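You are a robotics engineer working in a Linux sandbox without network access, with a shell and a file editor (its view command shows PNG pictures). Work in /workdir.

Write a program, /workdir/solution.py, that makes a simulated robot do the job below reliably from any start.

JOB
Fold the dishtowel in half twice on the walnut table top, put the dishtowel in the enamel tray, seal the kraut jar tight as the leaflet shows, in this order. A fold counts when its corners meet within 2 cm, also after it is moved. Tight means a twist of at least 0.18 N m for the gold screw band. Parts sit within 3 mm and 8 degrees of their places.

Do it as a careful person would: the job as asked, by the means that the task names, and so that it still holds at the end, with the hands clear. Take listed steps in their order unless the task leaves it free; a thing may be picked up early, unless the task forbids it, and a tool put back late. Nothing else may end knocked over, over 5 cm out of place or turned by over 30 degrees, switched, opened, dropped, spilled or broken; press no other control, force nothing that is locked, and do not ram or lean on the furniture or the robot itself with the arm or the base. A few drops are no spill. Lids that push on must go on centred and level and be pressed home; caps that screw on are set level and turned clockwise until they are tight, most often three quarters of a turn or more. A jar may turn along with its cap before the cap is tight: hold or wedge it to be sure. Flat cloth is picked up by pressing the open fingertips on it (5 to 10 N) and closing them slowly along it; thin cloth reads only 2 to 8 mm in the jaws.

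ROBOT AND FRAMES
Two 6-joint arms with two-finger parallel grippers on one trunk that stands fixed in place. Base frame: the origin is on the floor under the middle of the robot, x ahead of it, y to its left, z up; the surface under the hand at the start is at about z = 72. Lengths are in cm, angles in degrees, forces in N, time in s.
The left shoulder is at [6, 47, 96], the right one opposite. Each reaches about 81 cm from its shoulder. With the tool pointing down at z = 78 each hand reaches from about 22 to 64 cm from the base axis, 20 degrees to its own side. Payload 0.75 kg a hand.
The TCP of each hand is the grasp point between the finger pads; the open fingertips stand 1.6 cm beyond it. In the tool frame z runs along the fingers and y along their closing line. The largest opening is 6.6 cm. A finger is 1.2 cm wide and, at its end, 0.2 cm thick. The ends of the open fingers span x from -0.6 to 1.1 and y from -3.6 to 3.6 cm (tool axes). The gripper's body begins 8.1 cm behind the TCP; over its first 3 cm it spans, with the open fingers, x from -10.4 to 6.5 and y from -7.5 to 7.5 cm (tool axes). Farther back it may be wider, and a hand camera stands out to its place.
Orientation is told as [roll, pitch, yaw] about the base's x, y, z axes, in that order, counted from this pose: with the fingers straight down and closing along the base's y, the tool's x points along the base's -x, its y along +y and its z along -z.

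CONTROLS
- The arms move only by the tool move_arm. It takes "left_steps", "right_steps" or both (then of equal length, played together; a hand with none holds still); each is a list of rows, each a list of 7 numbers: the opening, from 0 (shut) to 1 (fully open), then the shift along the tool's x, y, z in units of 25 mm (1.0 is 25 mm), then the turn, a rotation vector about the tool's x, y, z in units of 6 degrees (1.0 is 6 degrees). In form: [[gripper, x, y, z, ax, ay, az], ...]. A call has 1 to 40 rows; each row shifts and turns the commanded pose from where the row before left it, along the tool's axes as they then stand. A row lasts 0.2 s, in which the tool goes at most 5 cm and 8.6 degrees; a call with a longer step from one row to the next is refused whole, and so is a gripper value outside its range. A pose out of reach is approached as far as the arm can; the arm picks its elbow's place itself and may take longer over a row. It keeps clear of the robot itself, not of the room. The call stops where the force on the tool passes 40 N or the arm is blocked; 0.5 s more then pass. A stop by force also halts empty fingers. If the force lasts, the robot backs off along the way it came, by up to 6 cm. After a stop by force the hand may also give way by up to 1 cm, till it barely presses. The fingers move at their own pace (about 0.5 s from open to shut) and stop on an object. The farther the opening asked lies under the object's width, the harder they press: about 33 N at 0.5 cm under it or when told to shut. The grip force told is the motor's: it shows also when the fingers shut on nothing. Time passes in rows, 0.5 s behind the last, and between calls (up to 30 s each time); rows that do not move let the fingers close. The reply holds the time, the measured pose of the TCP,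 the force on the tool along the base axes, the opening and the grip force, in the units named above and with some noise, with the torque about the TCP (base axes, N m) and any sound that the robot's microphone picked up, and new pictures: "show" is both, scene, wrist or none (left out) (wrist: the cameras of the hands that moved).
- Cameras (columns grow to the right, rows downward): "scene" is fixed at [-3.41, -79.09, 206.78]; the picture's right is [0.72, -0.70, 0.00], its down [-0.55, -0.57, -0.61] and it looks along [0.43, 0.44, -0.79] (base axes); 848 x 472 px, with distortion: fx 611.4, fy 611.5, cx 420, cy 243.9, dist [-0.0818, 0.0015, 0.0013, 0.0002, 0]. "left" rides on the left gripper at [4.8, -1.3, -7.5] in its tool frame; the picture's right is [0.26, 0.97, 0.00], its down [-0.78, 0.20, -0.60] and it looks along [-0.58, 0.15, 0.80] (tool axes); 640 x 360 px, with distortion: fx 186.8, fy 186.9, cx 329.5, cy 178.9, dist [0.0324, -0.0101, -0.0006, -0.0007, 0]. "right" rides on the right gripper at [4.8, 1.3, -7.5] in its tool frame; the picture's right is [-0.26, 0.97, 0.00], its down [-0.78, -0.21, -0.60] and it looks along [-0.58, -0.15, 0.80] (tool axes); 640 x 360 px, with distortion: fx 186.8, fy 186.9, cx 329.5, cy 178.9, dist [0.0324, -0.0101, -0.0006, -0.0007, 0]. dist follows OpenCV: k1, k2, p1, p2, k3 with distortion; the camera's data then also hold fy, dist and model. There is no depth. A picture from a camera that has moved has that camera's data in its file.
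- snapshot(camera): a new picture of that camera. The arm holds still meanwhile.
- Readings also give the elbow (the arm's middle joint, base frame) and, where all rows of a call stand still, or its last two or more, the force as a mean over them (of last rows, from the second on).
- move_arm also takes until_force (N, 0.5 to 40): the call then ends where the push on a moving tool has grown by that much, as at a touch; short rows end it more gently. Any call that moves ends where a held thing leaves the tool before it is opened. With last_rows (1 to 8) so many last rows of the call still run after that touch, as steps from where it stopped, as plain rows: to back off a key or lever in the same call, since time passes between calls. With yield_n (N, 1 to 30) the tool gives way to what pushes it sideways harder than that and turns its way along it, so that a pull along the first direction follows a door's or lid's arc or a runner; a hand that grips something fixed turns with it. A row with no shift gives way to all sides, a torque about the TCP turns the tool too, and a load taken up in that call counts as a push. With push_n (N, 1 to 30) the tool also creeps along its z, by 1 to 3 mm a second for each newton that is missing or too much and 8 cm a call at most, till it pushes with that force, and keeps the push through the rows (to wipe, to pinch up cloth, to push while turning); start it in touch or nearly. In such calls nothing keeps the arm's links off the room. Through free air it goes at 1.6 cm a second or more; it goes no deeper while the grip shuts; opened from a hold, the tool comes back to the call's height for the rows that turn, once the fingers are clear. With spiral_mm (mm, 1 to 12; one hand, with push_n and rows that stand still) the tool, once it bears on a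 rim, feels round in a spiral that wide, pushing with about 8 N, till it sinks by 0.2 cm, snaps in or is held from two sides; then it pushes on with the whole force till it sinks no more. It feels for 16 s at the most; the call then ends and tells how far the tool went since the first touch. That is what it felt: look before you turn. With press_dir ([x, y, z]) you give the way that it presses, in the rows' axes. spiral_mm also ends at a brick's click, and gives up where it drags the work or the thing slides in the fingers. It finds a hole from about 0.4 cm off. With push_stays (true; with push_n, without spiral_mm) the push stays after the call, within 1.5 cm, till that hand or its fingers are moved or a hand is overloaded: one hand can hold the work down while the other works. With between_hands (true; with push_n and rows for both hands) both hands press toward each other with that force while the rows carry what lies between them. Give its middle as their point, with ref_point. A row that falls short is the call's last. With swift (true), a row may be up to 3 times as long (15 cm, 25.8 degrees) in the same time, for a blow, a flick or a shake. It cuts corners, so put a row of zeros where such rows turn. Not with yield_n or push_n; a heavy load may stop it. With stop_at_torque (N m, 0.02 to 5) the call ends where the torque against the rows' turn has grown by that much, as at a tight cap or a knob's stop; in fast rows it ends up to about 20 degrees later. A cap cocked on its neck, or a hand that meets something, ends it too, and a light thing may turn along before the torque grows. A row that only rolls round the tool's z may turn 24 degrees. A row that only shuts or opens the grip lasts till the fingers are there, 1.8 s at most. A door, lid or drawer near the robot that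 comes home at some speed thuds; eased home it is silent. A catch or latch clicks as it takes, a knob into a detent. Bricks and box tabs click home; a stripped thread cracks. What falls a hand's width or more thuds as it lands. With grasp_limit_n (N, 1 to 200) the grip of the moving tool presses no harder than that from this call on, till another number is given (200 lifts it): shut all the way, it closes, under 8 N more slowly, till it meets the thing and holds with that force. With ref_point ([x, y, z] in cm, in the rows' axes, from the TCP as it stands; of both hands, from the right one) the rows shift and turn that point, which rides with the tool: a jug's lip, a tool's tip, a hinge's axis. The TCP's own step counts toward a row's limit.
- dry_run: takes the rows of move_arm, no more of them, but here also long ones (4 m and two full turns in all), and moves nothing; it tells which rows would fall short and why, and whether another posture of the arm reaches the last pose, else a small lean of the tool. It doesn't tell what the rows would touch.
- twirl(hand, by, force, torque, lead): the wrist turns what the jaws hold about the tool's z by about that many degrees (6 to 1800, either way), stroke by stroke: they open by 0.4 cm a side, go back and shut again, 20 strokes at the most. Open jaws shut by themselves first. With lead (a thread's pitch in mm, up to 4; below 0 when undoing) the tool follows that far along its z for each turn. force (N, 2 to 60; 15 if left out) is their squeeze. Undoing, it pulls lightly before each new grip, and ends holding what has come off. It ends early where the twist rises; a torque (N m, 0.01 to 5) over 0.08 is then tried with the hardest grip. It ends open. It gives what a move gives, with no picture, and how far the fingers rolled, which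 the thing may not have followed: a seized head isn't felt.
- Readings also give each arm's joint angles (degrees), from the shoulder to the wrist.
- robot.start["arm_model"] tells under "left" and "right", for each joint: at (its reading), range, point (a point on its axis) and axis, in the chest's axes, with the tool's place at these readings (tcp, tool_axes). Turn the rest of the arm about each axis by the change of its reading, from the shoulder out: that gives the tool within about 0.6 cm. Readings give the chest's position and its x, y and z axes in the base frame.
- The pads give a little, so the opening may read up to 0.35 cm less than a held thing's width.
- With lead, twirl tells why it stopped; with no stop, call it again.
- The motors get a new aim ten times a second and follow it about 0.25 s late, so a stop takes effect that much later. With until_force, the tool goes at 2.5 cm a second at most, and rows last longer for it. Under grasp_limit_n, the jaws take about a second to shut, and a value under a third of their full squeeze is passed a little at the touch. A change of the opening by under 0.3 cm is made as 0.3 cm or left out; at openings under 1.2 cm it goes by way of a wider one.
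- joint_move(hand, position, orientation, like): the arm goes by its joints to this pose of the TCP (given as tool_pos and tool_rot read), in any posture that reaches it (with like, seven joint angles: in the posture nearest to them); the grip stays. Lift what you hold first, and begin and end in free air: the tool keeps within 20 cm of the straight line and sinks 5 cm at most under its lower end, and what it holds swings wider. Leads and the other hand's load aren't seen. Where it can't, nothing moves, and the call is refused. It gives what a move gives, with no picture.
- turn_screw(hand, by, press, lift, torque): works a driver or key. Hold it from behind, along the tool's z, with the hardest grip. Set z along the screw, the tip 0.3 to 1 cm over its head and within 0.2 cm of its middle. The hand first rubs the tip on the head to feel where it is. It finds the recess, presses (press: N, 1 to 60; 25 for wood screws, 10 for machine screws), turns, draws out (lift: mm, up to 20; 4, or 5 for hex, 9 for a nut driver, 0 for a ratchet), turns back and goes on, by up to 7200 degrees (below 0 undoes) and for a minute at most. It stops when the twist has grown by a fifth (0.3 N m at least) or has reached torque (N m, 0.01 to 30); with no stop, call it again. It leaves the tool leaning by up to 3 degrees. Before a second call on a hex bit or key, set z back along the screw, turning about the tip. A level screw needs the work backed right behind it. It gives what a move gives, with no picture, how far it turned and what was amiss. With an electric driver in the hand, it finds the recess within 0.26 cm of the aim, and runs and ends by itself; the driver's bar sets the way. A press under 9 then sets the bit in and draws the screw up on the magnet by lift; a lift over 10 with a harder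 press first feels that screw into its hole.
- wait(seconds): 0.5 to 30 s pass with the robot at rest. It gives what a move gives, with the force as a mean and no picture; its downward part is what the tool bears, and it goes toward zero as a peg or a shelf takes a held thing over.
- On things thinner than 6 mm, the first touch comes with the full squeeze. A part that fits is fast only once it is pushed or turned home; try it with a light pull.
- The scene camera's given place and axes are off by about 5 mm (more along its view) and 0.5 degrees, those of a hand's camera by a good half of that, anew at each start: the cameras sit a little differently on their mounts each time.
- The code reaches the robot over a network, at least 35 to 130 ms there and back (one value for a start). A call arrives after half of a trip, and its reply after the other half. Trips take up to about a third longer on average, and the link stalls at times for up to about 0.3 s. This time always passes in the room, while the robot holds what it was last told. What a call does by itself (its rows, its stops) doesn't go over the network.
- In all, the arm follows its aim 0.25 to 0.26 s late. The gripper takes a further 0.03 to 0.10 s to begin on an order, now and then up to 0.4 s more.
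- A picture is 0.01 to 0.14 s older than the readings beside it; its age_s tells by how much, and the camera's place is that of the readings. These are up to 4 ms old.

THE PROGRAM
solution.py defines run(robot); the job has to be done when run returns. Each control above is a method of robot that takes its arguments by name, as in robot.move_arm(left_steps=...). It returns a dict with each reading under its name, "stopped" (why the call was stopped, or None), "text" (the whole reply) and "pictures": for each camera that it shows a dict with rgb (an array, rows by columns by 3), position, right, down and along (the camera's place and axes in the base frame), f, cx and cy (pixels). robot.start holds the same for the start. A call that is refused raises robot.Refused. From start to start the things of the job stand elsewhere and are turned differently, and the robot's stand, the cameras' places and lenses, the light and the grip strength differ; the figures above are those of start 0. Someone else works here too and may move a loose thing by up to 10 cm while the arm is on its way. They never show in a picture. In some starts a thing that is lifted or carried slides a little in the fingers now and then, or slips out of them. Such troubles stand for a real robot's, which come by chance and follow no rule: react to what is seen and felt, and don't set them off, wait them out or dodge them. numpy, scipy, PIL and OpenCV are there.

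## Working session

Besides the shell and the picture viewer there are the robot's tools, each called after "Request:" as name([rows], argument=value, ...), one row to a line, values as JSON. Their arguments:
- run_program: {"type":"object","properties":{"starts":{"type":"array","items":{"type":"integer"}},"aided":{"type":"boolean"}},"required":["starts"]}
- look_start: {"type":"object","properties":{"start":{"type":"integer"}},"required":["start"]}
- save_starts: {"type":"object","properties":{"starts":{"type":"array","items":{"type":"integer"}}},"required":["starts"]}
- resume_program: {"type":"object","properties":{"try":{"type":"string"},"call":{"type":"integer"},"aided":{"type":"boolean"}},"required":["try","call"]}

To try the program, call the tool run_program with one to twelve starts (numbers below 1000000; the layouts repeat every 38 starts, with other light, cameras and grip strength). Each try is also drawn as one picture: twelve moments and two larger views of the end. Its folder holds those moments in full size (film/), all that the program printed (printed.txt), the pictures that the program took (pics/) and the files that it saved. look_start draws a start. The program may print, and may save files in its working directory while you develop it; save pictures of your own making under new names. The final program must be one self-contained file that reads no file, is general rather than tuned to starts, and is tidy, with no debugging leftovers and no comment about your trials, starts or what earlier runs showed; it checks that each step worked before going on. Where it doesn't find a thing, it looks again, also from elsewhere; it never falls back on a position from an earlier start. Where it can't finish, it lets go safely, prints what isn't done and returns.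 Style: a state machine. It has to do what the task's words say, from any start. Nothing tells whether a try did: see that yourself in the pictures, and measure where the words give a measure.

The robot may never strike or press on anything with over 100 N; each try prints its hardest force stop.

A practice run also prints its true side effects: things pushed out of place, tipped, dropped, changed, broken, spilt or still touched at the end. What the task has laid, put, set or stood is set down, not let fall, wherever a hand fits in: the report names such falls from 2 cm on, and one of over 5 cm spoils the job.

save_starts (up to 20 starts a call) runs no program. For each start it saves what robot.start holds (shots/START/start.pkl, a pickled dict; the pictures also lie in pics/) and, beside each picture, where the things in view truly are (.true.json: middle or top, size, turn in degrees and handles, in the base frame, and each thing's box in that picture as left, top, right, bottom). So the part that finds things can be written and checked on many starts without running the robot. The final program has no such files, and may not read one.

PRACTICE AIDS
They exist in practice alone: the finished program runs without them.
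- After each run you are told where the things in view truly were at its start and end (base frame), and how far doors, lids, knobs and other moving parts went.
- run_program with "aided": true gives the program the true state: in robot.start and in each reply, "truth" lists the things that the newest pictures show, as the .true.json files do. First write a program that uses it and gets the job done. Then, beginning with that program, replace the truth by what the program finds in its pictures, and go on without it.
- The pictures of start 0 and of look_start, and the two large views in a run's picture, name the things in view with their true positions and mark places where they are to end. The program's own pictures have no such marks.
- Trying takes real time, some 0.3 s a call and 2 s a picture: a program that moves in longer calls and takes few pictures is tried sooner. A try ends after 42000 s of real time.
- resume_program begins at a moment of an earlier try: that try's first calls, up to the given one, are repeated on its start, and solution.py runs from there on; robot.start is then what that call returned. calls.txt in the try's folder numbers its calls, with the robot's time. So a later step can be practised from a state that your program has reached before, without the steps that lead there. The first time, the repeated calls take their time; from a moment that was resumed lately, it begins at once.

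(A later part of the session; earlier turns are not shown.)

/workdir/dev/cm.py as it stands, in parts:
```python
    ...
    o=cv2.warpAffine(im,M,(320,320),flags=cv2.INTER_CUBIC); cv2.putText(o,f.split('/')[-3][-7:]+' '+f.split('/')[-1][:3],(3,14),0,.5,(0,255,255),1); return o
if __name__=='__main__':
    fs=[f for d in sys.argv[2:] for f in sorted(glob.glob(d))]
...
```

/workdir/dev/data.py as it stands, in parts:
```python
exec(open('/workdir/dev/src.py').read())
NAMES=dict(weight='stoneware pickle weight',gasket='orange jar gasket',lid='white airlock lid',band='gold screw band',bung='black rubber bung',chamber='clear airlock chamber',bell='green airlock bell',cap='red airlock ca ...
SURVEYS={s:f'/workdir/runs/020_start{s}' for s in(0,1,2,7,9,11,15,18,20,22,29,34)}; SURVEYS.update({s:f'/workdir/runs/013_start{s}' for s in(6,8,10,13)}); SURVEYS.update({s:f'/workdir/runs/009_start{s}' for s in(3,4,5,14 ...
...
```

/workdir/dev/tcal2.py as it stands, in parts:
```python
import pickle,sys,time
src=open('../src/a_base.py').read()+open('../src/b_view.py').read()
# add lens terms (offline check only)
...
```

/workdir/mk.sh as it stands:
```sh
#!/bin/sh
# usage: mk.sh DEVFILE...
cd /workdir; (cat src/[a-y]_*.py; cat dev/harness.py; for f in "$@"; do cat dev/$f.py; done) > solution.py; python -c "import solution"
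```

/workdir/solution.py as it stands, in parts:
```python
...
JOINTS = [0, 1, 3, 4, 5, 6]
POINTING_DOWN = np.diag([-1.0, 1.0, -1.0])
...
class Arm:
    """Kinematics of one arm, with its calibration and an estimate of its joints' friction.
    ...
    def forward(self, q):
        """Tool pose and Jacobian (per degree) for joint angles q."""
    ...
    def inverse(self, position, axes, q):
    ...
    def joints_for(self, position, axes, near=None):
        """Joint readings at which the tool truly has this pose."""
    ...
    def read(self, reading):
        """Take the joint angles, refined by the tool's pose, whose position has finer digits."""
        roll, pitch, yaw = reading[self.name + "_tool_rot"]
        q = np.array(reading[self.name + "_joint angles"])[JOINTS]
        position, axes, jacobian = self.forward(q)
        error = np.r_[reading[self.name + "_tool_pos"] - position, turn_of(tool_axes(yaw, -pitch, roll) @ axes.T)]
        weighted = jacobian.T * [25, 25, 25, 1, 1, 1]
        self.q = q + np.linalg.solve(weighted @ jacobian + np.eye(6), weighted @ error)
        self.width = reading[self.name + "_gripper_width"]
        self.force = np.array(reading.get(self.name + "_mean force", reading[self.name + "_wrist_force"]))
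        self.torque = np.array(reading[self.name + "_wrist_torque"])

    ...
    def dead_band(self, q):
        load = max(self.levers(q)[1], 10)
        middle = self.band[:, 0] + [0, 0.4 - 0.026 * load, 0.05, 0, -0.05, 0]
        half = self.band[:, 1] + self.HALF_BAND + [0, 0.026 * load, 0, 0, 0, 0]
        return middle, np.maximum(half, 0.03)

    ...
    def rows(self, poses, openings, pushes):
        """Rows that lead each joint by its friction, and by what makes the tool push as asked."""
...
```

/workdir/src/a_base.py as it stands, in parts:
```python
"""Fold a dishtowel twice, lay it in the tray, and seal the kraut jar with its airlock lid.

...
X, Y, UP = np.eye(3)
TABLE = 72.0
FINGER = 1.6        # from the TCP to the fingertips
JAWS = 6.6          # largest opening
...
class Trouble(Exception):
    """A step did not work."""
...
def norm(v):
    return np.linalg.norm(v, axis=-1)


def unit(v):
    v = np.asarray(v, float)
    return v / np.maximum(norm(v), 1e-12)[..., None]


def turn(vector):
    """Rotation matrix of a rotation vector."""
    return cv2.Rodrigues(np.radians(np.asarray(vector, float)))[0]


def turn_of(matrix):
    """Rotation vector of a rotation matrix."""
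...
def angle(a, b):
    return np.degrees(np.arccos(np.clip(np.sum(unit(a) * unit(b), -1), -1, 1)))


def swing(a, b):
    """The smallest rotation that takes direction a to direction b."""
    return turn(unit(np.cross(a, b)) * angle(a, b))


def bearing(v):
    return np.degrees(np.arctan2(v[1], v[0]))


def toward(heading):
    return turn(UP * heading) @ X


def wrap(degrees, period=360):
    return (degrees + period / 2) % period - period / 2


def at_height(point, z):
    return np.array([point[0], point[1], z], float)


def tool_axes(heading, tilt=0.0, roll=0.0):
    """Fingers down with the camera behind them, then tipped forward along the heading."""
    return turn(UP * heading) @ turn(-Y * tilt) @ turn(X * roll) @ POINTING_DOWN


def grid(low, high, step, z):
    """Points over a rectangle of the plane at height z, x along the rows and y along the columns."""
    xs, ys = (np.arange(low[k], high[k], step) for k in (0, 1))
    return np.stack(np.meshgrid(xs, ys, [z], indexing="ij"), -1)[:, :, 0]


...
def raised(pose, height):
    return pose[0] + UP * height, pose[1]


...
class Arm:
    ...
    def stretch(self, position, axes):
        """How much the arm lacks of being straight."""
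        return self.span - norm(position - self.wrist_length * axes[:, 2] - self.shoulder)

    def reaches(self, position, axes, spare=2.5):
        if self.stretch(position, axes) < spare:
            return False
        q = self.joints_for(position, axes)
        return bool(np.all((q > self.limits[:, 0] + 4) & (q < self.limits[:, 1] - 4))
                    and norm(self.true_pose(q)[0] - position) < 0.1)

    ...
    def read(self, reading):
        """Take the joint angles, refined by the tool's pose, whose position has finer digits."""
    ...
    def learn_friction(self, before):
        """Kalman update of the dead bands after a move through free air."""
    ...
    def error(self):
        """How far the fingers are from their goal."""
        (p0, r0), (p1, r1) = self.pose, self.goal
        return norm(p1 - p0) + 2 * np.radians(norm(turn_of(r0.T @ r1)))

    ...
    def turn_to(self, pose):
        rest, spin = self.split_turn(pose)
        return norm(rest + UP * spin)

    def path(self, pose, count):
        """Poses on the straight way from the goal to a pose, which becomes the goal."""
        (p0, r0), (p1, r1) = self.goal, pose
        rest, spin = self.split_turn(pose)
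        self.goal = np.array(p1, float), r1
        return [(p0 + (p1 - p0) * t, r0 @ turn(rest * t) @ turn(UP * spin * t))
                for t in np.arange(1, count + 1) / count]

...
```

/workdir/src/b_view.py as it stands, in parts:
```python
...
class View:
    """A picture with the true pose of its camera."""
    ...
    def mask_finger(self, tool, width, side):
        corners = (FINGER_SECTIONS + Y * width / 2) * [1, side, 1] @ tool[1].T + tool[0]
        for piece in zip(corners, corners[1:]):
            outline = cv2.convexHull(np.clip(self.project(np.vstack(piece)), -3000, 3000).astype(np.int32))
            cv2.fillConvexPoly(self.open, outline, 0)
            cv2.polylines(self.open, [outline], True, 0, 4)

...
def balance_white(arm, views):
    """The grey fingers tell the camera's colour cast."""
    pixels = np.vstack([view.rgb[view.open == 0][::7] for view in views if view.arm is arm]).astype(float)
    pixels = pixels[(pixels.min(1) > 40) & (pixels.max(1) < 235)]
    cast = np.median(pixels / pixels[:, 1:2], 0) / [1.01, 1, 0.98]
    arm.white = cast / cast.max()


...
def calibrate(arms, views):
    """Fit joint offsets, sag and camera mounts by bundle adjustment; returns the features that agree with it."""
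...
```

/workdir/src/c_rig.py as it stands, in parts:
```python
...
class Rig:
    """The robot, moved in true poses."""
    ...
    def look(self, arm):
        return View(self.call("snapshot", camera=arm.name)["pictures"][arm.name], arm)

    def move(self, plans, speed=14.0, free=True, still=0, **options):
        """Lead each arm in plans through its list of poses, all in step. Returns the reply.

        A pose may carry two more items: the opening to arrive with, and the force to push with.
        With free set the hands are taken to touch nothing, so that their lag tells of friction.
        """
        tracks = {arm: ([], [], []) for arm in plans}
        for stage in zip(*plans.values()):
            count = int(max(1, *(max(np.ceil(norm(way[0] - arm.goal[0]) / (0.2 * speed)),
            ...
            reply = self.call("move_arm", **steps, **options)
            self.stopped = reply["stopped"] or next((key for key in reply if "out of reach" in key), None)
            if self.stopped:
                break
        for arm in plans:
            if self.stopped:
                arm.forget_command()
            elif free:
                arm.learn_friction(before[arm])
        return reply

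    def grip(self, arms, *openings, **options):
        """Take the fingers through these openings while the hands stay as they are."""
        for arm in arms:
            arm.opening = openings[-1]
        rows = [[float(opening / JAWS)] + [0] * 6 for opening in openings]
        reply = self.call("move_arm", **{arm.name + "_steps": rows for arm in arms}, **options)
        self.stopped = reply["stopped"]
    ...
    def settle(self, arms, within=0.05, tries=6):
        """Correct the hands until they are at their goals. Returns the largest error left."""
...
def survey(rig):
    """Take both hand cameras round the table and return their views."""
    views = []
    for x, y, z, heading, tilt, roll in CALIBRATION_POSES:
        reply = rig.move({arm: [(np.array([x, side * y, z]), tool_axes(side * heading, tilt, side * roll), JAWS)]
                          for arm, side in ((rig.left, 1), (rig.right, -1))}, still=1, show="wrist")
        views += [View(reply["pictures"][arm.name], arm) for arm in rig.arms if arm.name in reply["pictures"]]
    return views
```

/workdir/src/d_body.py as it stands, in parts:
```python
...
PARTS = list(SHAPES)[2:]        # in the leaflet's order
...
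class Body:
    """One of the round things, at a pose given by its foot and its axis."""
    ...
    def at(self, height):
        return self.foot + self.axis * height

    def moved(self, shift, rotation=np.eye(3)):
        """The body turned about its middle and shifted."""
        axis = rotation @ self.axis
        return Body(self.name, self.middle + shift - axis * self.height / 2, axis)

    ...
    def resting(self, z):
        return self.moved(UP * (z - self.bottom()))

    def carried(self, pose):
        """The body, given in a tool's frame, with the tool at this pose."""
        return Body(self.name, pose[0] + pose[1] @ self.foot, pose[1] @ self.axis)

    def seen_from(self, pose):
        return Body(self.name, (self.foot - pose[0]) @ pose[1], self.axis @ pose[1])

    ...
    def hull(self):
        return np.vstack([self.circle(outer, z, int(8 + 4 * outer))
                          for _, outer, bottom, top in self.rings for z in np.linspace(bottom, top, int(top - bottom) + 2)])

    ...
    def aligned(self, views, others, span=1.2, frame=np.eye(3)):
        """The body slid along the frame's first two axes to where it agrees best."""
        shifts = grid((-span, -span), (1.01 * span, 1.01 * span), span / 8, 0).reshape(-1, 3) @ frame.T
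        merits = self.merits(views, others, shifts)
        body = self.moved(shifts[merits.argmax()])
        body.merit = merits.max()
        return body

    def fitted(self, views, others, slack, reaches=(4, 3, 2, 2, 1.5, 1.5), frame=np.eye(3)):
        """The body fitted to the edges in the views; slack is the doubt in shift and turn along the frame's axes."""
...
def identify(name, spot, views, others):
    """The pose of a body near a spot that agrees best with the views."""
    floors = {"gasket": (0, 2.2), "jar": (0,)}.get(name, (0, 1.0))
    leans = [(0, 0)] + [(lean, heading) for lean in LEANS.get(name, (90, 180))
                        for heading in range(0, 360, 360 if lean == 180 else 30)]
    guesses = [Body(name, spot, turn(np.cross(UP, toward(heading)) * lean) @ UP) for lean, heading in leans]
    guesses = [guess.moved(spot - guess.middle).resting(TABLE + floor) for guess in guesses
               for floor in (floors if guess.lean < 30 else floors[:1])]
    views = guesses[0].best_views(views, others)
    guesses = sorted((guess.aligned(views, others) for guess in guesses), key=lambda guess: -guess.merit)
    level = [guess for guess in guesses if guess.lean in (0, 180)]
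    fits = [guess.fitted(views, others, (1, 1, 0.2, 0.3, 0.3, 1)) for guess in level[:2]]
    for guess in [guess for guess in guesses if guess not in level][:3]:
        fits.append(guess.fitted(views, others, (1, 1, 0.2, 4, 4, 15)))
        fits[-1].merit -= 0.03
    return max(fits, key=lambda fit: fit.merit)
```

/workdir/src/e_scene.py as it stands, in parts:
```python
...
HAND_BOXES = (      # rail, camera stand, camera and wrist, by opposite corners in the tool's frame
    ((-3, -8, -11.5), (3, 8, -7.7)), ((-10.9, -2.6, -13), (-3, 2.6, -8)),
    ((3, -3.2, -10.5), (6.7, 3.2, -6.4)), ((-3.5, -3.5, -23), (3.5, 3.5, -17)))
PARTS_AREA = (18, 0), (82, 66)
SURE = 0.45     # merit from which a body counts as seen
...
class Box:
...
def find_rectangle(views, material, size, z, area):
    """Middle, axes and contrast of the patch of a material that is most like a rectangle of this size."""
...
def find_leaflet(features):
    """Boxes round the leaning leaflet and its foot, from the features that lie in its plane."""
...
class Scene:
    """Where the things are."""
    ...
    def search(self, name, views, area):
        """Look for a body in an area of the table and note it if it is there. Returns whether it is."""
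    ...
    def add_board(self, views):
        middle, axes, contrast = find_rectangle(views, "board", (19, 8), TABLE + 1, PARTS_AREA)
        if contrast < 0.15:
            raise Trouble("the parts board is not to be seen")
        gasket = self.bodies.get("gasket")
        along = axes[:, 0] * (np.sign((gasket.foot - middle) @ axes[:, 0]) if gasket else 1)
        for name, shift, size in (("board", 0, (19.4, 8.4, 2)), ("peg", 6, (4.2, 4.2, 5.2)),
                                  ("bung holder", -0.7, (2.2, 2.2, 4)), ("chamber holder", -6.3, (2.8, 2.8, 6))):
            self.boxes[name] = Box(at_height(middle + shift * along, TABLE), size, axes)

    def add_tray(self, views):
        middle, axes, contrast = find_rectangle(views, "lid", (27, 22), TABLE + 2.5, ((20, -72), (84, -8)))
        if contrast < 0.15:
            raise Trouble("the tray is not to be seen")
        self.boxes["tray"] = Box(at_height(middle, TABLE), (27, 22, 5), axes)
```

View /workdir/v/a.png

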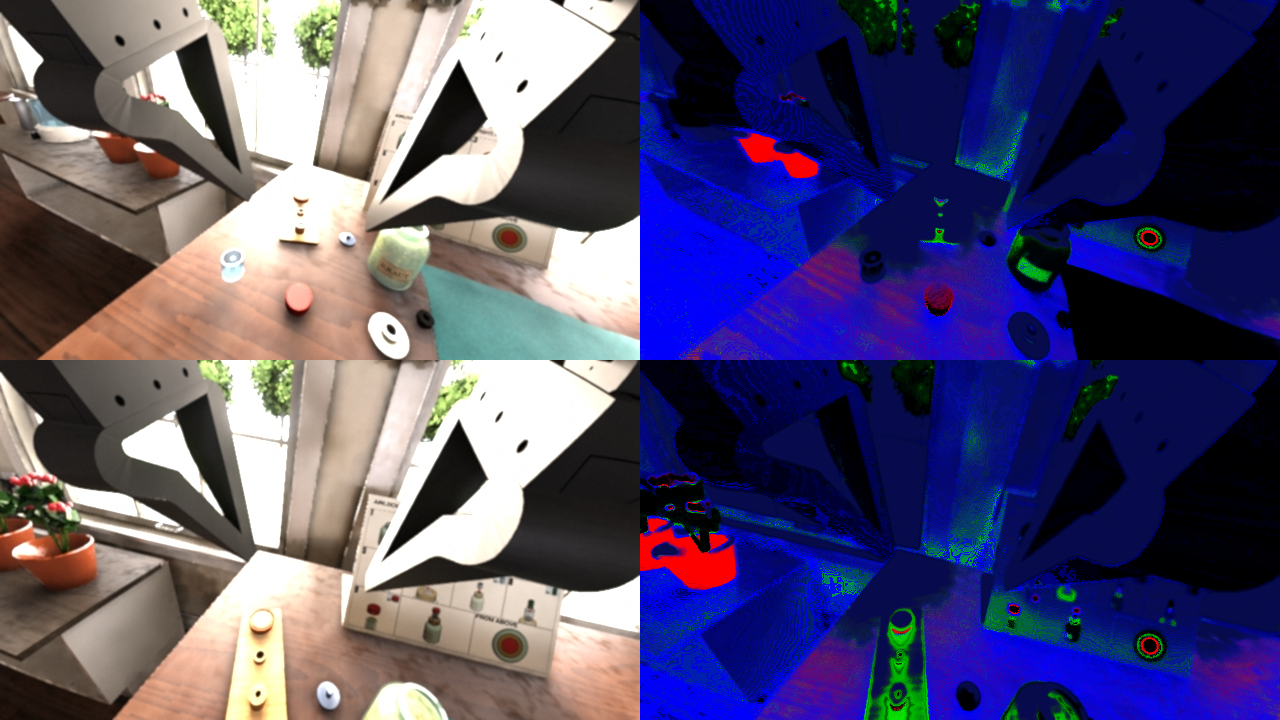

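```bash
cd /workdir && python3 - <<'E'
p='src/a_base.py'; s=open(p).read()
s=s.replace('''    return turn(unit(np.cross(a, b)) * angle(a, b))''','''    return turn(unit(np.cross(a, b) + 1e-9 * Y) * angle(a, b))''')
open(p,'w').write(s)
p='src/c_rig.py'; s=open(p).read()
s=s.replace("def move(self, plans, speed=14.0, free=True, still=0, **options):","def move(self, plans, speed=14.0, free=True, still=0, may_stop=False, **options):")
s=s.replace('''                arm.learn_friction(before[arm])
        return reply
''','''                arm.learn_friction(before[arm])
        if self.stopped and not may_stop:
            raise Trouble("a move was cut short: " + self.stopped)
        return reply

    def move_and_look(self, plans, **options):
        pictures = self.move(plans, still=1, show="wrist", **options)["pictures"]
        return [View(pictures[arm.name], arm) for arm in plans]
''')
s=s.replace('''        reply = rig.move({arm: [(np.array([x, side * y, z]), tool_axes(side * heading, tilt, side * roll), JAWS)]
                          for arm, side in ((rig.left, 1), (rig.right, -1))}, still=1, show="wrist")
        views += [View(reply["pictures"][arm.name], arm) for arm in rig.arms if arm.name in reply["pictures"]]
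''','''        views += rig.move_and_look({arm: [(np.array([x, side * y, z]), tool_axes(side * heading, tilt, side * roll), JAWS)]
                                    for arm, side in ((rig.left, 1), (rig.right, -1))})
''')
open(p,'w').write(s)
p='src/e_scene.py'; s=open(p).read()
s=s.replace('''        if contrast < 0.15:
            raise Trouble("the tray''','''        if contrast < 0.08:
            raise Trouble("the tray''')
s+='''
    def add_hand(self, pose):
        for k, (low, high) in enumerate(HAND_BOXES + (((-2, -5.5, -8), (2, 5.5, FINGER)),)):
            self.boxes[f"hand {k}"] = Box(pose[0] + pose[1] @ np.add(low, high) / 2, np.subtract(high, low) + 2, pose[1])

    def remove_hand(self):
        self.boxes = {name: box for name, box in self.boxes.items() if not name.startswith("hand")}
'''
open(p,'w').write(s)
p='src/d_body.py'; s=open(p).read()
s=s.replace('''    return max(fits, key=lambda fit: fit.merit)''','''    return max(fits, key=lambda fit: fit.merit - 0.06 * (fit.lean > 150))''')
open(p,'w').write(s)
E
cat > src/f_hand.py <<'E'


# ---------------------------------------------------------------- handling the round things

GRIPS = {       # radius, the stretch of the body's height that the fingertips may take, and the force
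    "jar": (2.55, 10.2, 11.2, 200), "weight": (0.475, 0.95, 2.0, 20), "gasket": (2.55, 0.03, 0.4, 10),
    "lid": (1.19, 1.1, 2.0, 20), "band": (2.88, 0.5, 1.5, 25), "bung": (1.1, 1.15, 1.6, 25),
    "chamber": (1.6, 2.0, 3.6, 20), "bell": (0.95, 2.2, 2.7, 12), "cap": (1.9, 0.4, 1.2, 20),
}
OVERVIEW = ((33, 18), (31, 36), (35, 53), (52, 53), (66, 47), (49, 35), (64, 28), (50, 16))


def grip_opening(name):
    return min(2 * GRIPS[name][0] + 1.4, JAWS)


def nominal_load(name, slant):
    """A body in the frame of a tool that grips it at this angle to its axis."""
    _, low, high, _ = GRIPS[name]
    axis = UP @ tool_axes(0, slant)
    height = (low + high) / 2 + ((high - low) / 2 - 0.62 * abs(axis[0])) * axis[2]
    return Body(name, FINGER * UP - 0.5 * (UP - axis * axis[2]) - axis * height, axis)


def bringing(load, target, axes):
    """The tool pose, turned as little as can be from these axes, that has its load at a target."""
    axes = swing(axes @ load.axis, target.axis) @ axes
    return target.foot - axes @ load.foot, axes


class Handler:
    """Moves the hands among the things, and the round things with the left hand."""

    def __init__(self, rig, scene):
        self.rig, self.scene, self.arm = rig, scene, rig.left
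        self.load = None        # the body in the left hand, in the tool's frame

    def travel(self, arm, pose, opening=None, look=False):
        """Take a hand to a pose, over whatever is in the way."""
        start, opening = arm.goal, arm.opening if opening is None else opening
        load = self.load if arm is self.arm else None
        count = int(max(norm(pose[0] - start[0]) / 2.7, arm.turn_to(pose) / 6.4)) + 1
        way, arm.goal = [start] + arm.path(pose, count), start
        lifts = np.zeros(len(way))
        for k, step in enumerate(way):
            margin = min(1.5, 0.5 * min(norm(step[0][:2] - end[0][:2]) + norm(turn_of(end[1].T @ step[1])) / 6
                                        for end in (start, pose)) - 0.3)
            while (lack := margin - min(self.scene.room(raised(step, lifts[k]), width, load=load)
                                        for width in {arm.width, max(opening, arm.width * bool(load))})) > 0 and lifts[k] < 20:
                lifts[k] += max(lack, 0.5)
        steps = np.arange(len(way))
        lifts = np.max(lifts - 2.0 * np.maximum(np.abs(steps - steps[:, None]) - 1, 0), 1)
        way = [raised(step, lift) for step, lift in zip(way, lifts)]
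        for position, axes in way[1:-1]:
            position -= unit(at_height(position - arm.shoulder, 0)) * max(0, 3 - arm.stretch(position, axes))
        way = way[int(lifts[0] == 0):] + [pose] * int(lifts[-1] > 0)
        plans = {arm: [(*step, opening) for step in way]}
        return self.rig.move_and_look(plans, speed=20)[0] if look else self.rig.move(plans, speed=20, still=1)

    def look_at(self, arm, spot, distance, steep, heading):
        """A view of a spot, as near as can be to this heading and this angle from the vertical."""
        sight = unit((1.8, 0, FINGER) - arm.mount[0])
        options = itertools.product(range(-180, 180, 15), range(-45, 46, 15), (0, 4, 8))
        for spin, lean, more in sorted(options, key=lambda o: abs(o[0]) / 3 + abs(o[1]) + 4 * o[2]):
            axes = tool_axes(heading + spin, steep + lean - angle(sight, UP))
            pose = spot - axes @ (arm.mount[0] + sight * (distance + more)), axes
            if arm.stretch(*pose) > 3 and self.scene.room(pose, JAWS) > 1.5 and arm.reaches(*pose):
                return self.travel(arm, pose, JAWS, look=True)
        raise Trouble("there is no way to look at " + str(spot.round()))

    def overview(self):
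        return [self.look_at(self.arm, np.array([x, y, TABLE]), 27, 5, 100 if x > 45 else 60) for x, y in OVERVIEW]

    def inspect(self, name):
        """Look at a body from close by, and search for it if it is not where it was."""
        last = self.scene.bodies.get(name)
        for distance, span in ((16, 2), (25, 14)) * bool(last):
            heading = bearing(last.middle - self.arm.shoulder)
            views = [self.look_at(self.arm, last.middle, distance, 22, heading + spin) for spin in (60, -15)]
            if self.scene.search(name, views, (last.middle - span - 6, last.middle + span + 6)):
                return self.scene.bodies[name]
        self.scene.bodies.pop(name, None)
        if self.scene.search(name, self.overview(), PARTS_AREA):
            raise Trouble(f"the {name} is somewhere else")
        raise Trouble(f"the {name} is not to be found")

    def best_pose(self, load, target, heading, without=()):
        """A roomy and reachable tool pose that has a load at a target, near a heading; or None."""
        frame = turn(UP * bearing(target.axis)) @ turn(Y * target.lean)
        opening, options = grip_opening(load.name), []
        for spin in range(0, 360, 12):
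            pose = bringing(load, target, frame @ tool_axes(spin) @ swing(load.axis, -UP))
            if angle(pose[1][:, 2], -UP) < 62 and abs(pose[1][2, 1]) < 0.3 and self.arm.stretch(*pose) > 2.5:
                room = min(self.scene.room(raised(pose, lift), opening, (load.name, *without)) for lift in (0, 4))
                cost = abs(wrap(bearing(np.cross(pose[1][:, 1], UP)) - heading)) / 90 - 3 * min(room, 0.6)
                options += [(cost, pose)] * bool(room > 0)
        return next((pose for _, pose in sorted(options, key=lambda option: option[0])
                     if self.arm.reaches(*pose) and self.arm.reaches(*raised(pose, 4))), None)

    def grasps(self, body, limit=180):
        """Ways to pick a body up, as pairs of the load that it makes and the tool's pose; the straightest first."""
        without = {"gasket": ("peg",), "jar": ("neck",)}.get(body.name, ())
        for slant in sorted(range(-limit, limit + 1, 5), key=abs):
            if abs(abs(slant) - body.lean) <= 50:
                load = nominal_load(body.name, slant)
                if pose := self.best_pose(load, body, bearing(body.middle - self.arm.shoulder) + 30, without):
                    yield load, pose

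    def pick(self, load, pose):
        """Pick a body up and hold it just clear of where it was."""
        rig, arm, name = self.rig, self.arm, load.name
        body, (radius, _, _, force) = self.scene.bodies[name], GRIPS[name]
        hover = body.hull()[:, 2].max() + 1.2 - (pose[0] + FINGER * pose[1][:, 2])[2]
        view = self.travel(arm, raised(pose, hover), grip_opening(name), look=True)
        others, slack = self.scene.others(), (1, 1, 0.08) + ((1, 1, 5) if 12 < body.lean < 168 else (0.1, 0.1, 0.1))
        body = body.aligned([view], others, 0.8).fitted([view], others, slack)
        log('low look', describe(body)) #DEV
        if body.merit < SURE - 0.3 * (name == "jar"):
            raise Trouble(f"the {name} is no longer there")
        pose = bringing(load, body, pose[1])
        rig.move({arm: [raised(pose, hover - 0.6)]}, speed=6, still=1)
        rig.settle([arm], 0.1, 3)
        rig.move({arm: [pose]}, speed=5, still=1)
        rig.settle([arm], 0.06, 4)
        load = body.seen_from(arm.pose)
        log('at grasp', round(arm.error(), 2), load.foot, arm.force) #DEV
        rig.grip([arm], 0, 0, grasp_limit_n=force)
        log('gripped', arm.width) #DEV
        if not -0.55 < arm.width - 2 * radius < 0.3:
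            self.release(name)
            raise Trouble(f"the {name} is not in the fingers")
        self.load = load.moved(-Y * load.middle[1])
        del self.scene.bodies[name]

    def held(self):
        return self.load.carried(self.arm.pose)

    def measure_load(self, views, base=()):
        """Fit the load to the views; it may have slid in the fingers."""
        name, frame, others = self.load.name, self.arm.pose[1], self.scene.others()
        fit = self.held().fitted(views, others, (0.1, 0.1, 0.1, 0.5, 1.5, 0.5), (3, 2, 2, 1.5, 1.5), frame)
        if fit.merit < 0.75:
            guesses = [self.held().moved(0, turn(frame[:, 1] * lean)).aligned(views, others, 1.0, frame[:, [0, 2, 1]])
                       for lean in (0, -8, 8, -18, 18)]
            slid = max(guesses, key=lambda guess: guess.merit).fitted(views, others, (0.5, 0.1, 0.5, 1, 8, 1), frame=frame)
            fit = slid if slid.merit > fit.merit + 0.06 else fit
        self.load = fit.seen_from(self.arm.pose)
        log('load', self.load.foot, self.load.axis, 'merit', round(fit.merit, 2), 'w', self.arm.width, describe(fit)) #DEV
        if self.arm.width < 2 * GRIPS[name][0] - 0.7:
            raise Trouble(f"the {name} has slipped out")

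    def release(self, name, gap=1.2):
        """Open the fingers and draw the hand up."""
        opening = min(max(self.arm.width, 2 * GRIPS[name][0]) + gap, JAWS)
        if self.load:
            self.scene.bodies[name], self.load = self.held(), None
        self.rig.grip([self.arm], opening, opening)
        self.rig.move({self.arm: [raised(self.arm.pose, 1.0)]}, speed=4, free=False)
        self.rig.move({self.arm: [raised(self.arm.goal, 3.5)]}, speed=8, still=1)

    def free_spots(self, name):
        """Places on the table within easy reach, the best first."""
        spots = grid((self.scene.near_edge + 4, 12), (58, 56), 2.0, TABLE + 0.5).reshape(-1, 3)
        gaps = self.scene.gaps(spots, (name, "table"))
        reach, last = norm((spots - self.arm.shoulder)[:, :2]), self.scene.bodies[name].middle
        cost = 0.05 * norm(spots - last) + np.maximum(7 - gaps, 0) + 0.3 * np.maximum(np.abs(reach - 42) - 7, 0)
        if "jar" in self.scene.bodies:
            cost += 0.4 * np.maximum(11 - self.scene.bodies["jar"].distance(spots), 0)
        return spots[np.argsort(cost)[:6]]

    def relay(self, body, leans):
        """Put a body down at a handier place, with the first of these leans that can be had."""
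        for lean, spot in itertools.product(leans, self.free_spots(body.name)):
            heading = bearing(spot - self.arm.shoulder)
            for load, pose in self.grasps(body):
                for spin in (0, 180, 90, -90)[:4 if lean else 1]:
                    target = Body(body.name, spot, turn(np.cross(UP, toward(heading + spin)) * lean) @ UP).resting(TABLE)
                    if down := self.best_pose(load, target, heading):
                        self.pick(load, pose)
                        return self.put_down(target, down[1])
        raise Trouble(f"there is no way to move the {body.name}")

    def lift(self):
        self.measure_load(self.rig.move_and_look({self.arm: [raised(self.arm.goal, 1.8)]}, speed=5))

    def put_down(self, target, axes):
        self.lift()
        self.measure_load([self.travel(self.arm, raised(bringing(self.load, target, axes), 1.5), look=True)])
        pose = bringing(self.load, target, axes)
        self.rig.move({self.arm: [raised(pose, 0.3)]}, speed=5, still=1)
        self.rig.settle([self.arm], 0.1, 2)
        self.rig.move({self.arm: [(*raised(pose, -0.1), None, -UP)]}, speed=3, free=False, still=1)
        self.release(target.name)

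    def jar_route(self):
        """Points along a way among the things to a place where both hands can work at the jar."""
        jar = self.scene.bodies["jar"]
        points = grid((self.scene.near_edge + 6, -8), (78, 50), 1.0, TABLE + 1.2)
        index, points = np.arange(points[..., 0].size).reshape(points.shape[:2]), points.reshape(-1, 3)
        gaps = self.scene.gaps(points, ("jar", "neck", "table")) - jar.radius
        reach = norm((points - self.arm.shoulder)[:, :2])
        toll = 1 + 40 * np.maximum(1.5 - gaps, 0) ** 2 + np.maximum(reach - norm((jar.foot - self.arm.shoulder)[:2]), 0) * (reach > 55)
        a, b = np.hstack([[index[:-1, 1:-1].ravel(), np.roll(index, (-i, -j), (0, 1))[:-1, 1:-1].ravel()]
                          for i, j in ((0, 1), (1, 0), (1, 1), (1, -1))])
        graph = sparse.csr_matrix(((toll[a] + toll[b]) / 2 * norm(points[a] - points[b]), (a, b)), (len(points),) * 2)
        way, previous = sparse.csgraph.dijkstra(graph, False, norm(points - jar.foot).argmin(), True)
        cost = (0.03 * way + np.maximum(reach - 48, 0) ** 2 / 8 + np.maximum(8 - gaps, 0) + 0.3 * np.maximum(points[:, 0] - 46, 0)
                + 0.5 * np.maximum(norm((points - self.rig.right.shoulder)[:, :2]) - 72, 0))
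        route = [cost.argmin()]
        while previous[route[0]] >= 0:
            route.insert(0, previous[route[0]])
        return ndimage.uniform_filter1d(np.vstack([jar.foot, points[route]]), 3, 0, mode="nearest")

    def move_jar(self):
        rig, arm, jar = self.rig, self.arm, self.inspect("jar")
        route = self.jar_route()
        log('route', route[0], route[-1], len(route)) #DEV
        for load, pose in self.grasps(jar, 45):
            way = [bringing(load, Body("jar", at_height(point, jar.foot[2])), pose[1]) for point in route[::-2][::-1]]
            if all(arm.reaches(*raised(step, 4)) and self.scene.room(step, JAWS, ("jar", "neck")) > 0.5 for step in way):
                break
        else:
            raise Trouble("there is no way to move the jar")
        self.pick(load, pose)
        height = arm.goal[0][2]
        rig.move({arm: [(*raised(arm.goal, 0.7), None, 6 * UP)]}, speed=3, free=False, still=1)
        log('jar up', arm.pose[0] - arm.goal[0]) #DEV
        rig.move({arm: [(at_height(p, height + 0.7), arm.goal[1], None, 6 * UP) for p, _ in way]}, speed=9, free=False, still=1)
        log('jar there', arm.pose[0] - arm.goal[0], arm.width) #DEV
        rig.move({arm: [(at_height(arm.goal[0], height), arm.goal[1], None, -UP)]}, speed=2, free=False, still=2)
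        self.release("jar")
E
cat > src/g_seal.py <<'E'


# ---------------------------------------------------------------- sealing the jar

SEATS = {       # what a part goes on, the heights over that one's foot where it enters and where it ends, and the push
    "weight": ("neck", 1.6, -1.3, 2), "gasket": ("neck", 1.6, 1.3, 3), "lid": ("neck", 1.6, 1.2, 8),
    "band": ("lid", 0.9, -0.5, 6), "bung": ("lid", 2.0, 1.0, 24), "chamber": ("bung", 1.9, 0.5, 24),
    "bell": ("chamber", 5.1, 3.0, 0), "cap": ("chamber", 5.1, 3.75, 24),
}


class Sealer:
    """Fits the parts to the jar with the left hand, while the right hand's camera watches from the side."""

    def __init__(self, handler):
        self.handler, self.rig, self.scene, self.arm = handler, handler.rig, handler.scene, handler.arm
        self.side_shift = np.zeros(3)       # by how much the two arms disagree at the jar

    def take_post(self, distance=22):
        right, spot = self.rig.right, self.scene.bodies["jar"].at(13)
        self.scene.remove_hand()
        self.handler.look_at(right, spot, distance, 72, bearing(spot - right.shoulder) + 10)
        self.scene.add_hand(right.pose)

    def measure_neck(self):
        jar = self.handler.inspect("jar")
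        neck, heading = Body("neck", jar.at(9.9)), bearing(jar.foot - self.arm.shoulder)
        views = [self.handler.look_at(self.arm, neck.middle, 13.5, 30, heading + spin) for spin in (-30, 110, 40)]
        neck = neck.aligned(views, [], 0.6).fitted(views, [], (1, 1, 0.3, 0.1, 0.1, 0.1))
        self.scene.bodies |= {"neck": neck, "jar": Body("jar", neck.at(-9.9))}
        log('neck', round(neck.merit, 2), describe(self.scene.bodies['jar'])) #DEV

    def watch(self, base_name):
        """Views from both hands, made to agree on where the base is."""
        above, side = (self.rig.look(arm) for arm in self.rig.arms)
        side.eye = side.eye + self.side_shift
        side.mask_finger(self.arm.pose, self.arm.width, np.sign((side.eye - self.arm.pose[0]) @ self.arm.pose[1][:, 1]))
        others = self.scene.others() + ([self.handler.held()] if self.handler.load else [])
        base = self.scene.bodies[base_name]
        seen = base.aligned([above], others, 0.4).fitted([above], others, (0.3, 0.3, 0.01, 0.01, 0.01, 0.01), (2, 2, 1.5))
        shift = seen.foot - base.foot
        for name in ["jar", "neck"] + PARTS[:PARTS.index(self.part)]:
            self.scene.bodies[name] = self.scene.bodies[name].moved(shift)
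        base = self.scene.bodies[base_name]
        found = base.aligned([side], others, 0.4, side.axes).fitted([side], others, (0.3,) * 3 + (0.01,) * 3, (2, 1.5, 1.5))
        sight = unit(base.middle - side.eye)
        change = np.cross(sight, np.cross(base.foot - found.foot, sight))
        side.eye, self.side_shift = side.eye + change, self.side_shift + change
        log('base', shift, round(seen.merit, 2), 'side', self.side_shift, round(found.merit, 2)) #DEV
        keep(self, [above, side], base) #DEV
        return [above, side]

    def target(self, height):
        return Body(self.part, self.scene.bodies[SEATS[self.part][0]].at(height))

    def height(self):
        return self.handler.held().foot[2] - self.target(0).foot[2]

    def line_up(self, height):
        """Hold the part over its place."""
        for _ in range(2):
            self.rig.move({self.arm: [bringing(self.handler.load, self.target(height), self.arm.goal[1])]}, speed=4, still=1)
            self.rig.settle([self.arm], 0.05, 4)
            self.handler.measure_load(self.watch(SEATS[self.part][0]))
            off = self.handler.held().foot - self.target(height).foot
            log('off', off, 'true', true_offset(self.part)) #DEV
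            if norm(off[:2]) < 0.04:
                break

    def fetch(self, name):
        handler, self.part = self.handler, name
        for _ in range(3):
            body = handler.inspect(name)
            log('inspected', describe(body)) #DEV
            limit = 60 if name == "chamber" or name == "bung" and body.lean > 30 else 0
            heading = bearing(self.target(0).foot - self.arm.shoulder) + 40
            for load, pose in handler.grasps(body, limit):
                if over := handler.best_pose(load, self.target(SEATS[name][1]), heading, ("jar", "neck", *PARTS)):
                    handler.pick(load, pose)
                    handler.lift()
                    handler.travel(self.arm, bringing(handler.load, self.target(SEATS[name][1] + 1.2), over[1]))
                    return
            handler.relay(body, (0, 90) if body.lean < 120 else (90, 100))
        raise Trouble(f"the {name} cannot be taken as it lies")

    def insert(self):
        rig, arm, handler = self.rig, self.arm, self.handler
        base, entry, seat, push = SEATS[self.part]
        self.line_up(entry + 0.7)
        for attempt in range(6):
            self.line_up(entry + 0.25) if attempt else None
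            rig.move({arm: [bringing(handler.load, self.target(entry + 0.2), arm.goal[1])]}, speed=3, still=1)
            rig.settle([arm], 0.03, 5)
            log('over', handler.held().foot - self.target(entry).foot, arm.force) #DEV
            pose = bringing(handler.load, self.target(max(seat, entry - 0.5)), arm.goal[1])
            rig.move({arm: [pose, (*pose, None, -UP * min(push, 6))]}, speed=2, free=False, still=2, may_stop=True)
            log('down', handler.held().foot - self.target(entry).foot, arm.force, true_offset(self.part)) #DEV
            if self.height() < entry - 0.2:
                break
            rig.move({arm: [bringing(handler.load, self.target(entry + 0.3), arm.goal[1])]}, speed=3, free=False)
        else:
            raise Trouble(f"the {self.part} does not go in")
        pose = bringing(handler.load, self.target(seat), arm.goal[1])
        rig.move({arm: [pose, (*pose, None, -UP * push / 2), (*pose, None, -UP * push)]}, speed=2, free=False, still=2, may_stop=True)
        log('seat', handler.held().foot - self.target(seat).foot, arm.force, true_offset(self.part)) #DEV
        if self.part == "band":
            self.screw()
        rig.move({arm: [(arm.pose[0], arm.goal[1])]}, speed=2, free=False, still=1, show="wrist")
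        log('eased', handler.held().foot - self.target(seat).foot, arm.force, true_offset(self.part)) #DEV
        handler.release(self.part, 0.6 if self.part == "weight" else 1.2)
        views = self.watch(base)
        others = self.scene.others()
        body = self.target(seat if self.part != "bell" else 1.6)
        body = body.aligned(views, others, 0.4, np.eye(3)[:, [2, 0, 1]]).fitted(views, others, (0.2, 0.2, 0.2, 2, 2, 2))
        self.scene.bodies[self.part] = body
        log('seated', body.foot - self.target(seat).foot, describe(body), true_offset(self.part)) #DEV

    def screw(self):
        rig, arm = self.rig, self.arm
        for k in range(16):
            pose = arm.goal[0] - UP * 0.02, turn(-UP * 20) @ arm.goal[1]
            if not arm.reaches(*pose):
                break
            rig.move({arm: [(*pose, None, -UP * 10)]}, speed=8, free=False, still=1, may_stop=True, show="wrist")
            log('screw', k, round(self.height(), 2), arm.torque, round(arm.aim[5] - arm.q[5], 2), arm.force, TAP.T['gold screw band']['yaw'], TAP.T['kraut jar']['yaw']) #DEV
E
cat > dev/harness.py <<'E'


# ================================================================ DEV HARNESS
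import os, pickle, time, traceback
np.set_printoptions(precision=2, suppress=True, linewidth=200)
START = int(os.getcwd().split("start")[-1].split("_")[0]) if "start" in os.getcwd() else -1
LOGF = open('log.txt', 'w') if START >= 0 else None
NAMES=dict(weight='stoneware pickle weight',gasket='orange jar gasket',lid='white airlock lid',band='gold screw band',bung='black rubber bung',chamber='clear airlock chamber',bell='green airlock bell',cap='red airlock cap',jar='kraut jar',board='airlock parts board',tray='enamel tray',towel='dishtowel',leaflet='kraut jar leaflet',table='walnut table top')
class Tap:
    def __init__(s, r): s.r = r; s.start = r.start; s.Refused = r.Refused; s.log = [('start', {}, r.start, None)]; s.last = r.start; s.T = {}; s.rig = None; s.up(r.start); s.kept = []
    def up(s, r):
        for t in r.get('truth') or []: s.T[t['name']] = t
    def __getattr__(s, n):
        def f(**k):
            r = getattr(s.r, n)(**k); s.up(r)
            s.log.append((n, k, r, [(a.aim.copy(), a.goal, a.band.copy()) for a in s.rig.arms] if s.rig else None))
            if 'time_s' in r: s.last = r
            if r.get('stopped'): log('   STOP', r['stopped'][:150])
            for key in r:
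                if 'out of reach' in key: log('   SHORT', key[:10], str(r[key])[:200])
                if 'sound' in key or 'heard' in key: log('   SOUND', key, r[key])
            return r
        return f
TAP = None
def log(*a):
    if LOGF: print(f"[{len(TAP.log)-1} t{TAP.last['time_s']:.0f}]" if TAP else '', *a, file=LOGF, flush=True)
def describe(b):
    t = TAP.T.get(NAMES.get(b.name))
    return f"{b.name} {b.middle.round(1)} lean {b.lean:.0f} m{b.merit:.2f}" + (f" err {b.middle - t['centre']} T{t['tilt']}" if t else '')
def true_offset(n):
    t, j = TAP.T.get(NAMES[n]), TAP.T.get('kraut jar')
    return t and j and f"{np.subtract(t['centre'], j['centre'])[:2]} z{t['foot_top_z'][0] - 72:.1f} T{t['tilt']}"
def keep(sealer, views, base):
    h = sealer.handler
    TAP.kept.append((len(TAP.log) - 1, sealer.part, base.name, [(v.arm.name, v.eye.copy()) for v in views], {n: (b.foot, b.axis) for n, b in h.scene.bodies.items()}, h.load and (h.held().foot, h.held().axis)))
def cached_calibration(rig, force=False):
    f = f'/workdir/dev/cal/{START}.v2'
    if os.path.exists(f) and not force:
        cal, features, tray = pickle.load(open(f, 'rb')); views = []
        for a, c in zip(rig.arms, cal): a.offsets, a.sag, a.mount, a.white = c
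    else:
        views = survey(rig); features = calibrate(rig.arms, views)
        for a in rig.arms: balance_white(a, views)
        s = Scene(); s.add_tray(views); tray = s.boxes['tray']; tray = tray.middle, tray.half * 2, tray.axes
        pickle.dump(([(a.offsets, a.sag, a.mount, a.white) for a in rig.arms], features, tray), open(f, 'wb'))
    pickle.dump([(a.offsets, a.sag, a.mount) for a in rig.arms], open('cal.pkl', 'wb'))
    for a in rig.arms: a.goal = a.pose
    scene = Scene(); scene.boxes |= find_leaflet(features); scene.boxes['tray'] = Box(*tray)
    return scene, views
def run(robot):
    global TAP
    TAP = Tap(robot)
    try: experiment(TAP)
    except Exception: log(traceback.format_exc()); print(traceback.format_exc()[-300:])
    finally: pickle.dump(TAP.log, open('log.pkl', 'wb')); pickle.dump(TAP.kept, open('kept.pkl', 'wb'))
def new_rig(tap):
    tap.rig = Rig(tap); return tap.rig
E
python3 - <<'E'
exec(open('/workdir/dev/data.py').read())
for s,d in SURVEYS.items():
    arms,views,T=load(d,18); sc=Scene(); sc.add_tray(views[2:30]); t=sc.boxes['tray']
    pickle.dump(([(a.offsets,a.sag,a.mount,a.white) for a in arms],np.load(f'/workdir/dev/cal/{s}.npy'),(t.middle,t.half*2,t.axes)),open(f'/workdir/dev/cal/{s}.v2','wb'))
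E
cat > dev/z1.py <<'E'
def dump_towel(rig,h,views):
    R=rig.right; c,A,k=find_rectangle(views,'towel',(30,40),72.2,((15,-40),(75,35))); h.scene.near_edge=c[0]-17
    p=at_height(c+[-2,-14,0],TABLE+.2+FINGER); B=tool_axes(90,0); tray=h.scene.boxes['tray'].middle
    h.travel(R,(p+UP*3,B),6)
    for k in range(3):
        rig.move({R:[(p,B,6),(p,B,None,-UP*10)]},speed=5,free=False,still=1); rig.grip([R],4,2,0,0); rig.move({R:[(p+UP*3,B)]},speed=6,free=False,may_stop=True)
        if R.width>.1: break
    q=np.array([min(tray[0],50),tray[1]-6,84]); rig.move({R:[(p+[0,-8,8],B),(q,B),(q+[0,-8,-2],B)]},free=False,may_stop=True); rig.grip([R],JAWS); rig.move({R:[(np.array([36,-30,95.]),tool_axes(60,20))]})
def start_job(tap):
    rig=new_rig(tap); scene,views=cached_calibration(rig); h=Handler(rig,scene); L,R=rig.arms
    rig.move({R:[(np.array([34,-24,96.]),tool_axes(45,10))]})
    views=h.overview()
    for n in ['jar']+PARTS: log(describe(scene.bodies[n]) if scene.search(n,views,PARTS_AREA) else 'MISSING '+n)
    scene.add_board(views); log('board',scene.boxes['board'].middle,tap.T.get(NAMES['board'],{}).get('centre'))
    return rig,scene,h,views
def experiment(tap):
    rig,scene,h,views=start_job(tap); L,R=rig.arms
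    views=views+[h.look_at(R,np.array([45,-8,72.]),32,10,60)]
    dump_towel(rig,h,views)
    h.move_jar(); s=Sealer(h); s.measure_neck(); s.take_post()
    for n in PARTS:
        log('=====',n)
        for k in range(3):
            try: s.fetch(n); break
            except Trouble as e:
                log('TROUBLE',e)
                if h.load: raise
        else: return
        if n=='band': s.take_post(27)
        s.insert()
        if n=='band': s.take_post()
E
./mk.sh z1
```

```text
(no output)
```

```bash
cd /workdir && cat > dev/mock.py <<'E'
"""kinematic mock: planning only"""
import sys,json,glob,pickle,time,traceback,numpy as np
sys.path.insert(0,'/workdir'); import solution as S
from solution import *
def truth(s):
    T={}
    for f in glob.glob(f'/workdir/shots/{s}/pics/*.true.json'):
        d=json.load(open(f))
        for t in (d if isinstance(d,list) else d['things']): T[t['name']]=T.get(t['name'],{})|t
    return T
class Fake:
    class Refused(Exception): pass
    def __init__(s,n):
        s.start=pickle.load(open(f'/workdir/shots/{n}/start.pkl','rb')); s.T=truth(n); s.start['truth']=list(s.T.values())
        s.arms=[Arm(k,s.start) for k in('left','right')]; s.t=0; s.pics=0; s.bad=[]; s.hold=None; s.minroom=(9,); s.bodies={}
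        for k in ['jar']+PARTS:
            t=s.T[NAMES[k]]; ax=turn(UP*t['yaw']*1.7)@turn(X*t['tilt']*(t['tilt']>5))@UP; b=Body(k,np.zeros(3),ax); s.bodies[k]=b.moved(np.array(t['centre'])-b.middle).resting(t['foot_top_z'][0])
    def reply(s,show=()):
        r={'time_s':s.t,'stopped':None,'pictures':{}}
        for a in s.arms:
            p,R,_=a.forward(a.q); M=R@POINTING_DOWN; q=np.zeros(7); q[JOINTS]=a.q; n=a.name
            r|={n+'_tool_pos':p,n+'_tool_rot':np.degrees([np.arctan2(M[2,1],M[2,2]),-np.arcsin(M[2,0]),np.arctan2(M[1,0],M[0,0])]),n+'_joint angles':q,n+'_gripper_width':a.width,n+'_wrist_force':np.zeros(3),n+'_wrist_torque':np.zeros(3)}
            if n in show: r['pictures'][n]=s.start['pictures'][n]; s.pics+=1
        return r
    def snapshot(s,camera): return s.reply([camera])
    def move_arm(s,show=None,**k):
        moved=[a for a in s.arms if a.name+'_steps' in k]
        for a in moved:
            b=getattr(S.TAP.rig,a.name); rows=k[a.name+'_steps']; assert len(rows)<=40
            for row in rows:
                p,R=a.command; a.command=p+R@np.array(row[1:4])*2.5,R@turn(np.array(row[4:])*6)
                q=a.inverse(*a.command,a.q)
                if np.any(q<a.limits[:,0])or np.any(q>a.limits[:,1]) or norm(a.forward(q)[0]-a.command[0])>.1: s.bad.append((len(S.TAP.log),a.name,q.round(),a.command[0].round()))
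                a.q=q
                if s.scene and a.name=='left':
                    rm=s.scene.room(a.forward(q-b.dead_band(q)[0])[:2],a.width,('table','peg','jar','neck',s.last))
                    s.minroom=min(s.minroom,(round(rm,1),len(S.TAP.log)))
            a.q=b.joints_for(*b.goal,a.q); w=rows[-1][0]*JAWS
            if a.name=='left':
                tip=a.pose[0]+a.pose[1][:,2]
                if w<.01 and not s.hold:
                    n=min(s.bodies,key=lambda n:s.bodies[n].distance(tip)); s.hold=s.bodies[n].seen_from(a.pose); s.last=n
                if s.hold:
                    s.bodies[s.hold.name]=s.hold.carried(a.pose)
                    if w>2*GRIPS[s.hold.name][0]: s.hold=None
                    else: w=2*GRIPS[s.hold.name][0]
            a.width=w if w or a.name=='left' else .3
        s.t+=.2*len(rows)+.6
        return s.reply([a.name for a in moved] if show else ())
def same(b,*a,**k): b.merit=1.; return b
Body.fitted=Body.aligned=same
def setup(n):
    F=Fake(n); F.scene=None; F.last=''
    def search(sc,name,views,area): sc.bodies[name]=F.bodies[name].moved(0); return True
    Scene.search=search
    def rect(views,m,size,z,area):
        t=F.T.get(NAMES[{'lid':'tray'}.get(m,m)])
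        if t is None and m=='board': g=F.T[NAMES['gasket']]; return np.array(g['centre'])-6*toward(g['yaw']+90),turn(UP*(g['yaw']+90)),1
        if t is None: t=dict(centre=[52,-38,72],yaw=-90)
        return at_height(t.get('centre',t.get('top')),z),turn(UP*(t.get('yaw',-90)+90)),1
    S.find_rectangle=rect
    def cal(rig,force=False):
        sc=Scene(); sc.add_tray([]); L=F.T.get(NAMES['leaflet']) or dict(centre=[F.T[NAMES['table']]['top'][0]+17,F.T[NAMES['table']]['top'][1]+12,0],yaw=-90)
        A=turn(UP*(L['yaw']+90)); f=at_height(L['centre'],72)-9.65*A[:,0]; sh=A@turn(Y*30)
        sc.boxes|=find_leaflet(np.array([f+sh@[0,y,z] for y in np.linspace(-20.5,20.5,9) for z in range(4,28,3)])); F.scene=sc; return sc,[]
    S.cached_calibration=cal
    return F
if __name__=='__main__':
    for n in eval(sys.argv[1]):
        F=setup(n); S.START=n; S.LOGF=open(f'/tmp/mock{n}.txt','w'); S.TAP=S.Tap(F); t=time.time()
        try: S.experiment(S.TAP); o='ok'
        except Exception as e: S.log(traceback.format_exc()); o=repr(e)
        S.LOGF.close(); L=open(f'/tmp/mock{n}.txt').read()
        print(n,o,'t%.0f calls %d pics %d cpu %.0f'%(F.t,len(S.TAP.log),F.pics,time.time()-t),'jar',F.bodies['jar'].foot[:2].round(),'room',F.minroom,'bad',len(F.bad),F.bad[:1],'picks',L.count('gripped'),set(l.split('TROUBLE')[1] for l in L.split('\n') if 'TROUBLE' in l) or '',flush=True)
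E
export OMP_NUM_THREADS=1; python3 dev/mock.py "[3,0]"; tail -20 /tmp/mock3.txt
```

```text
3 ok t357 calls 205 pics 104 cpu 14 jar [41. 16.] room (np.float64(-1.3), 172) bad 0 [] picks 9 {' there is no way to move the bell'}
0 ok t337 calls 173 pics 72 cpu 80 jar [40. 13.] room (np.float64(-0.9), 48) bad 0 [] picks 11 {' the gasket cannot be taken as it lies'}
[181 t322] low look chamber [51.9 51.9 74.6] lean 0 m1.00 err [0.   0.   0.05] T0
[183 t325] at grasp 0.0 [-0.  -0.   3.6] [0. 0. 0.]
[184 t326] gripped 3.2
[185 t328] load [-0.   0.   3.6] [-0. -0. -1.] merit 1.0 w 3.2 chamber [51.9 51.9 76.3] lean 0 m1.00 err [-0.    0.    1.85] T0
[189 t333] base [0. 0. 0.] 1.0 side [0. 0. 0.] 1.0
[189 t333] load [-0.   0.   3.6] [-0. -0. -1.] merit 1.0 w 3.2 chamber [41.2 16.3 88.9] lean 0 m1.00 err [-10.67 -35.57  14.45] T0
[189 t333] off [-0.  0. -0.] true [ 0.9 21.4] z0.0 T0
[190 t334] over [-0.   0.   0.2] [0. 0. 0.]
[191 t336] down [-0.   0.  -0.5] [0. 0. 0.] [ 0.9 21.4] z0.0 T0
[192 t338] seat [-0.  0. -0.] [0. 0. 0.] [ 0.9 21.4] z0.0 T0
[193 t339] eased [-0.  0. -0.] [0. 0. 0.] [ 0.9 21.4] z0.0 T0
[198 t343] base [0. 0. 0.] 1.0 side [0. 0. 0.] 1.0
[198 t343] seated [0. 0. 0.] chamber [41.2 16.3 86.8] lean 0 m1.00 err [-10.67 -35.57  12.35] T0 [ 0.9 21.4] z0.0 T0
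[198 t343] ===== bell
[200 t349] inspected bell [69.7 31.  73.5] lean 0 m0.00 err [0.   0.   0.03] T0
[200 t349] TROUBLE there is no way to move the bell
[202 t353] inspected bell [69.7 31.  73.5] lean 0 m0.00 err [0.   0.   0.03] T0
[202 t353] TROUBLE there is no way to move the bell
[204 t357] inspected bell [69.7 31.  73.5] lean 0 m0.00 err [0.   0.   0.03] T0
[204 t357] TROUBLE there is no way to move the bell
```

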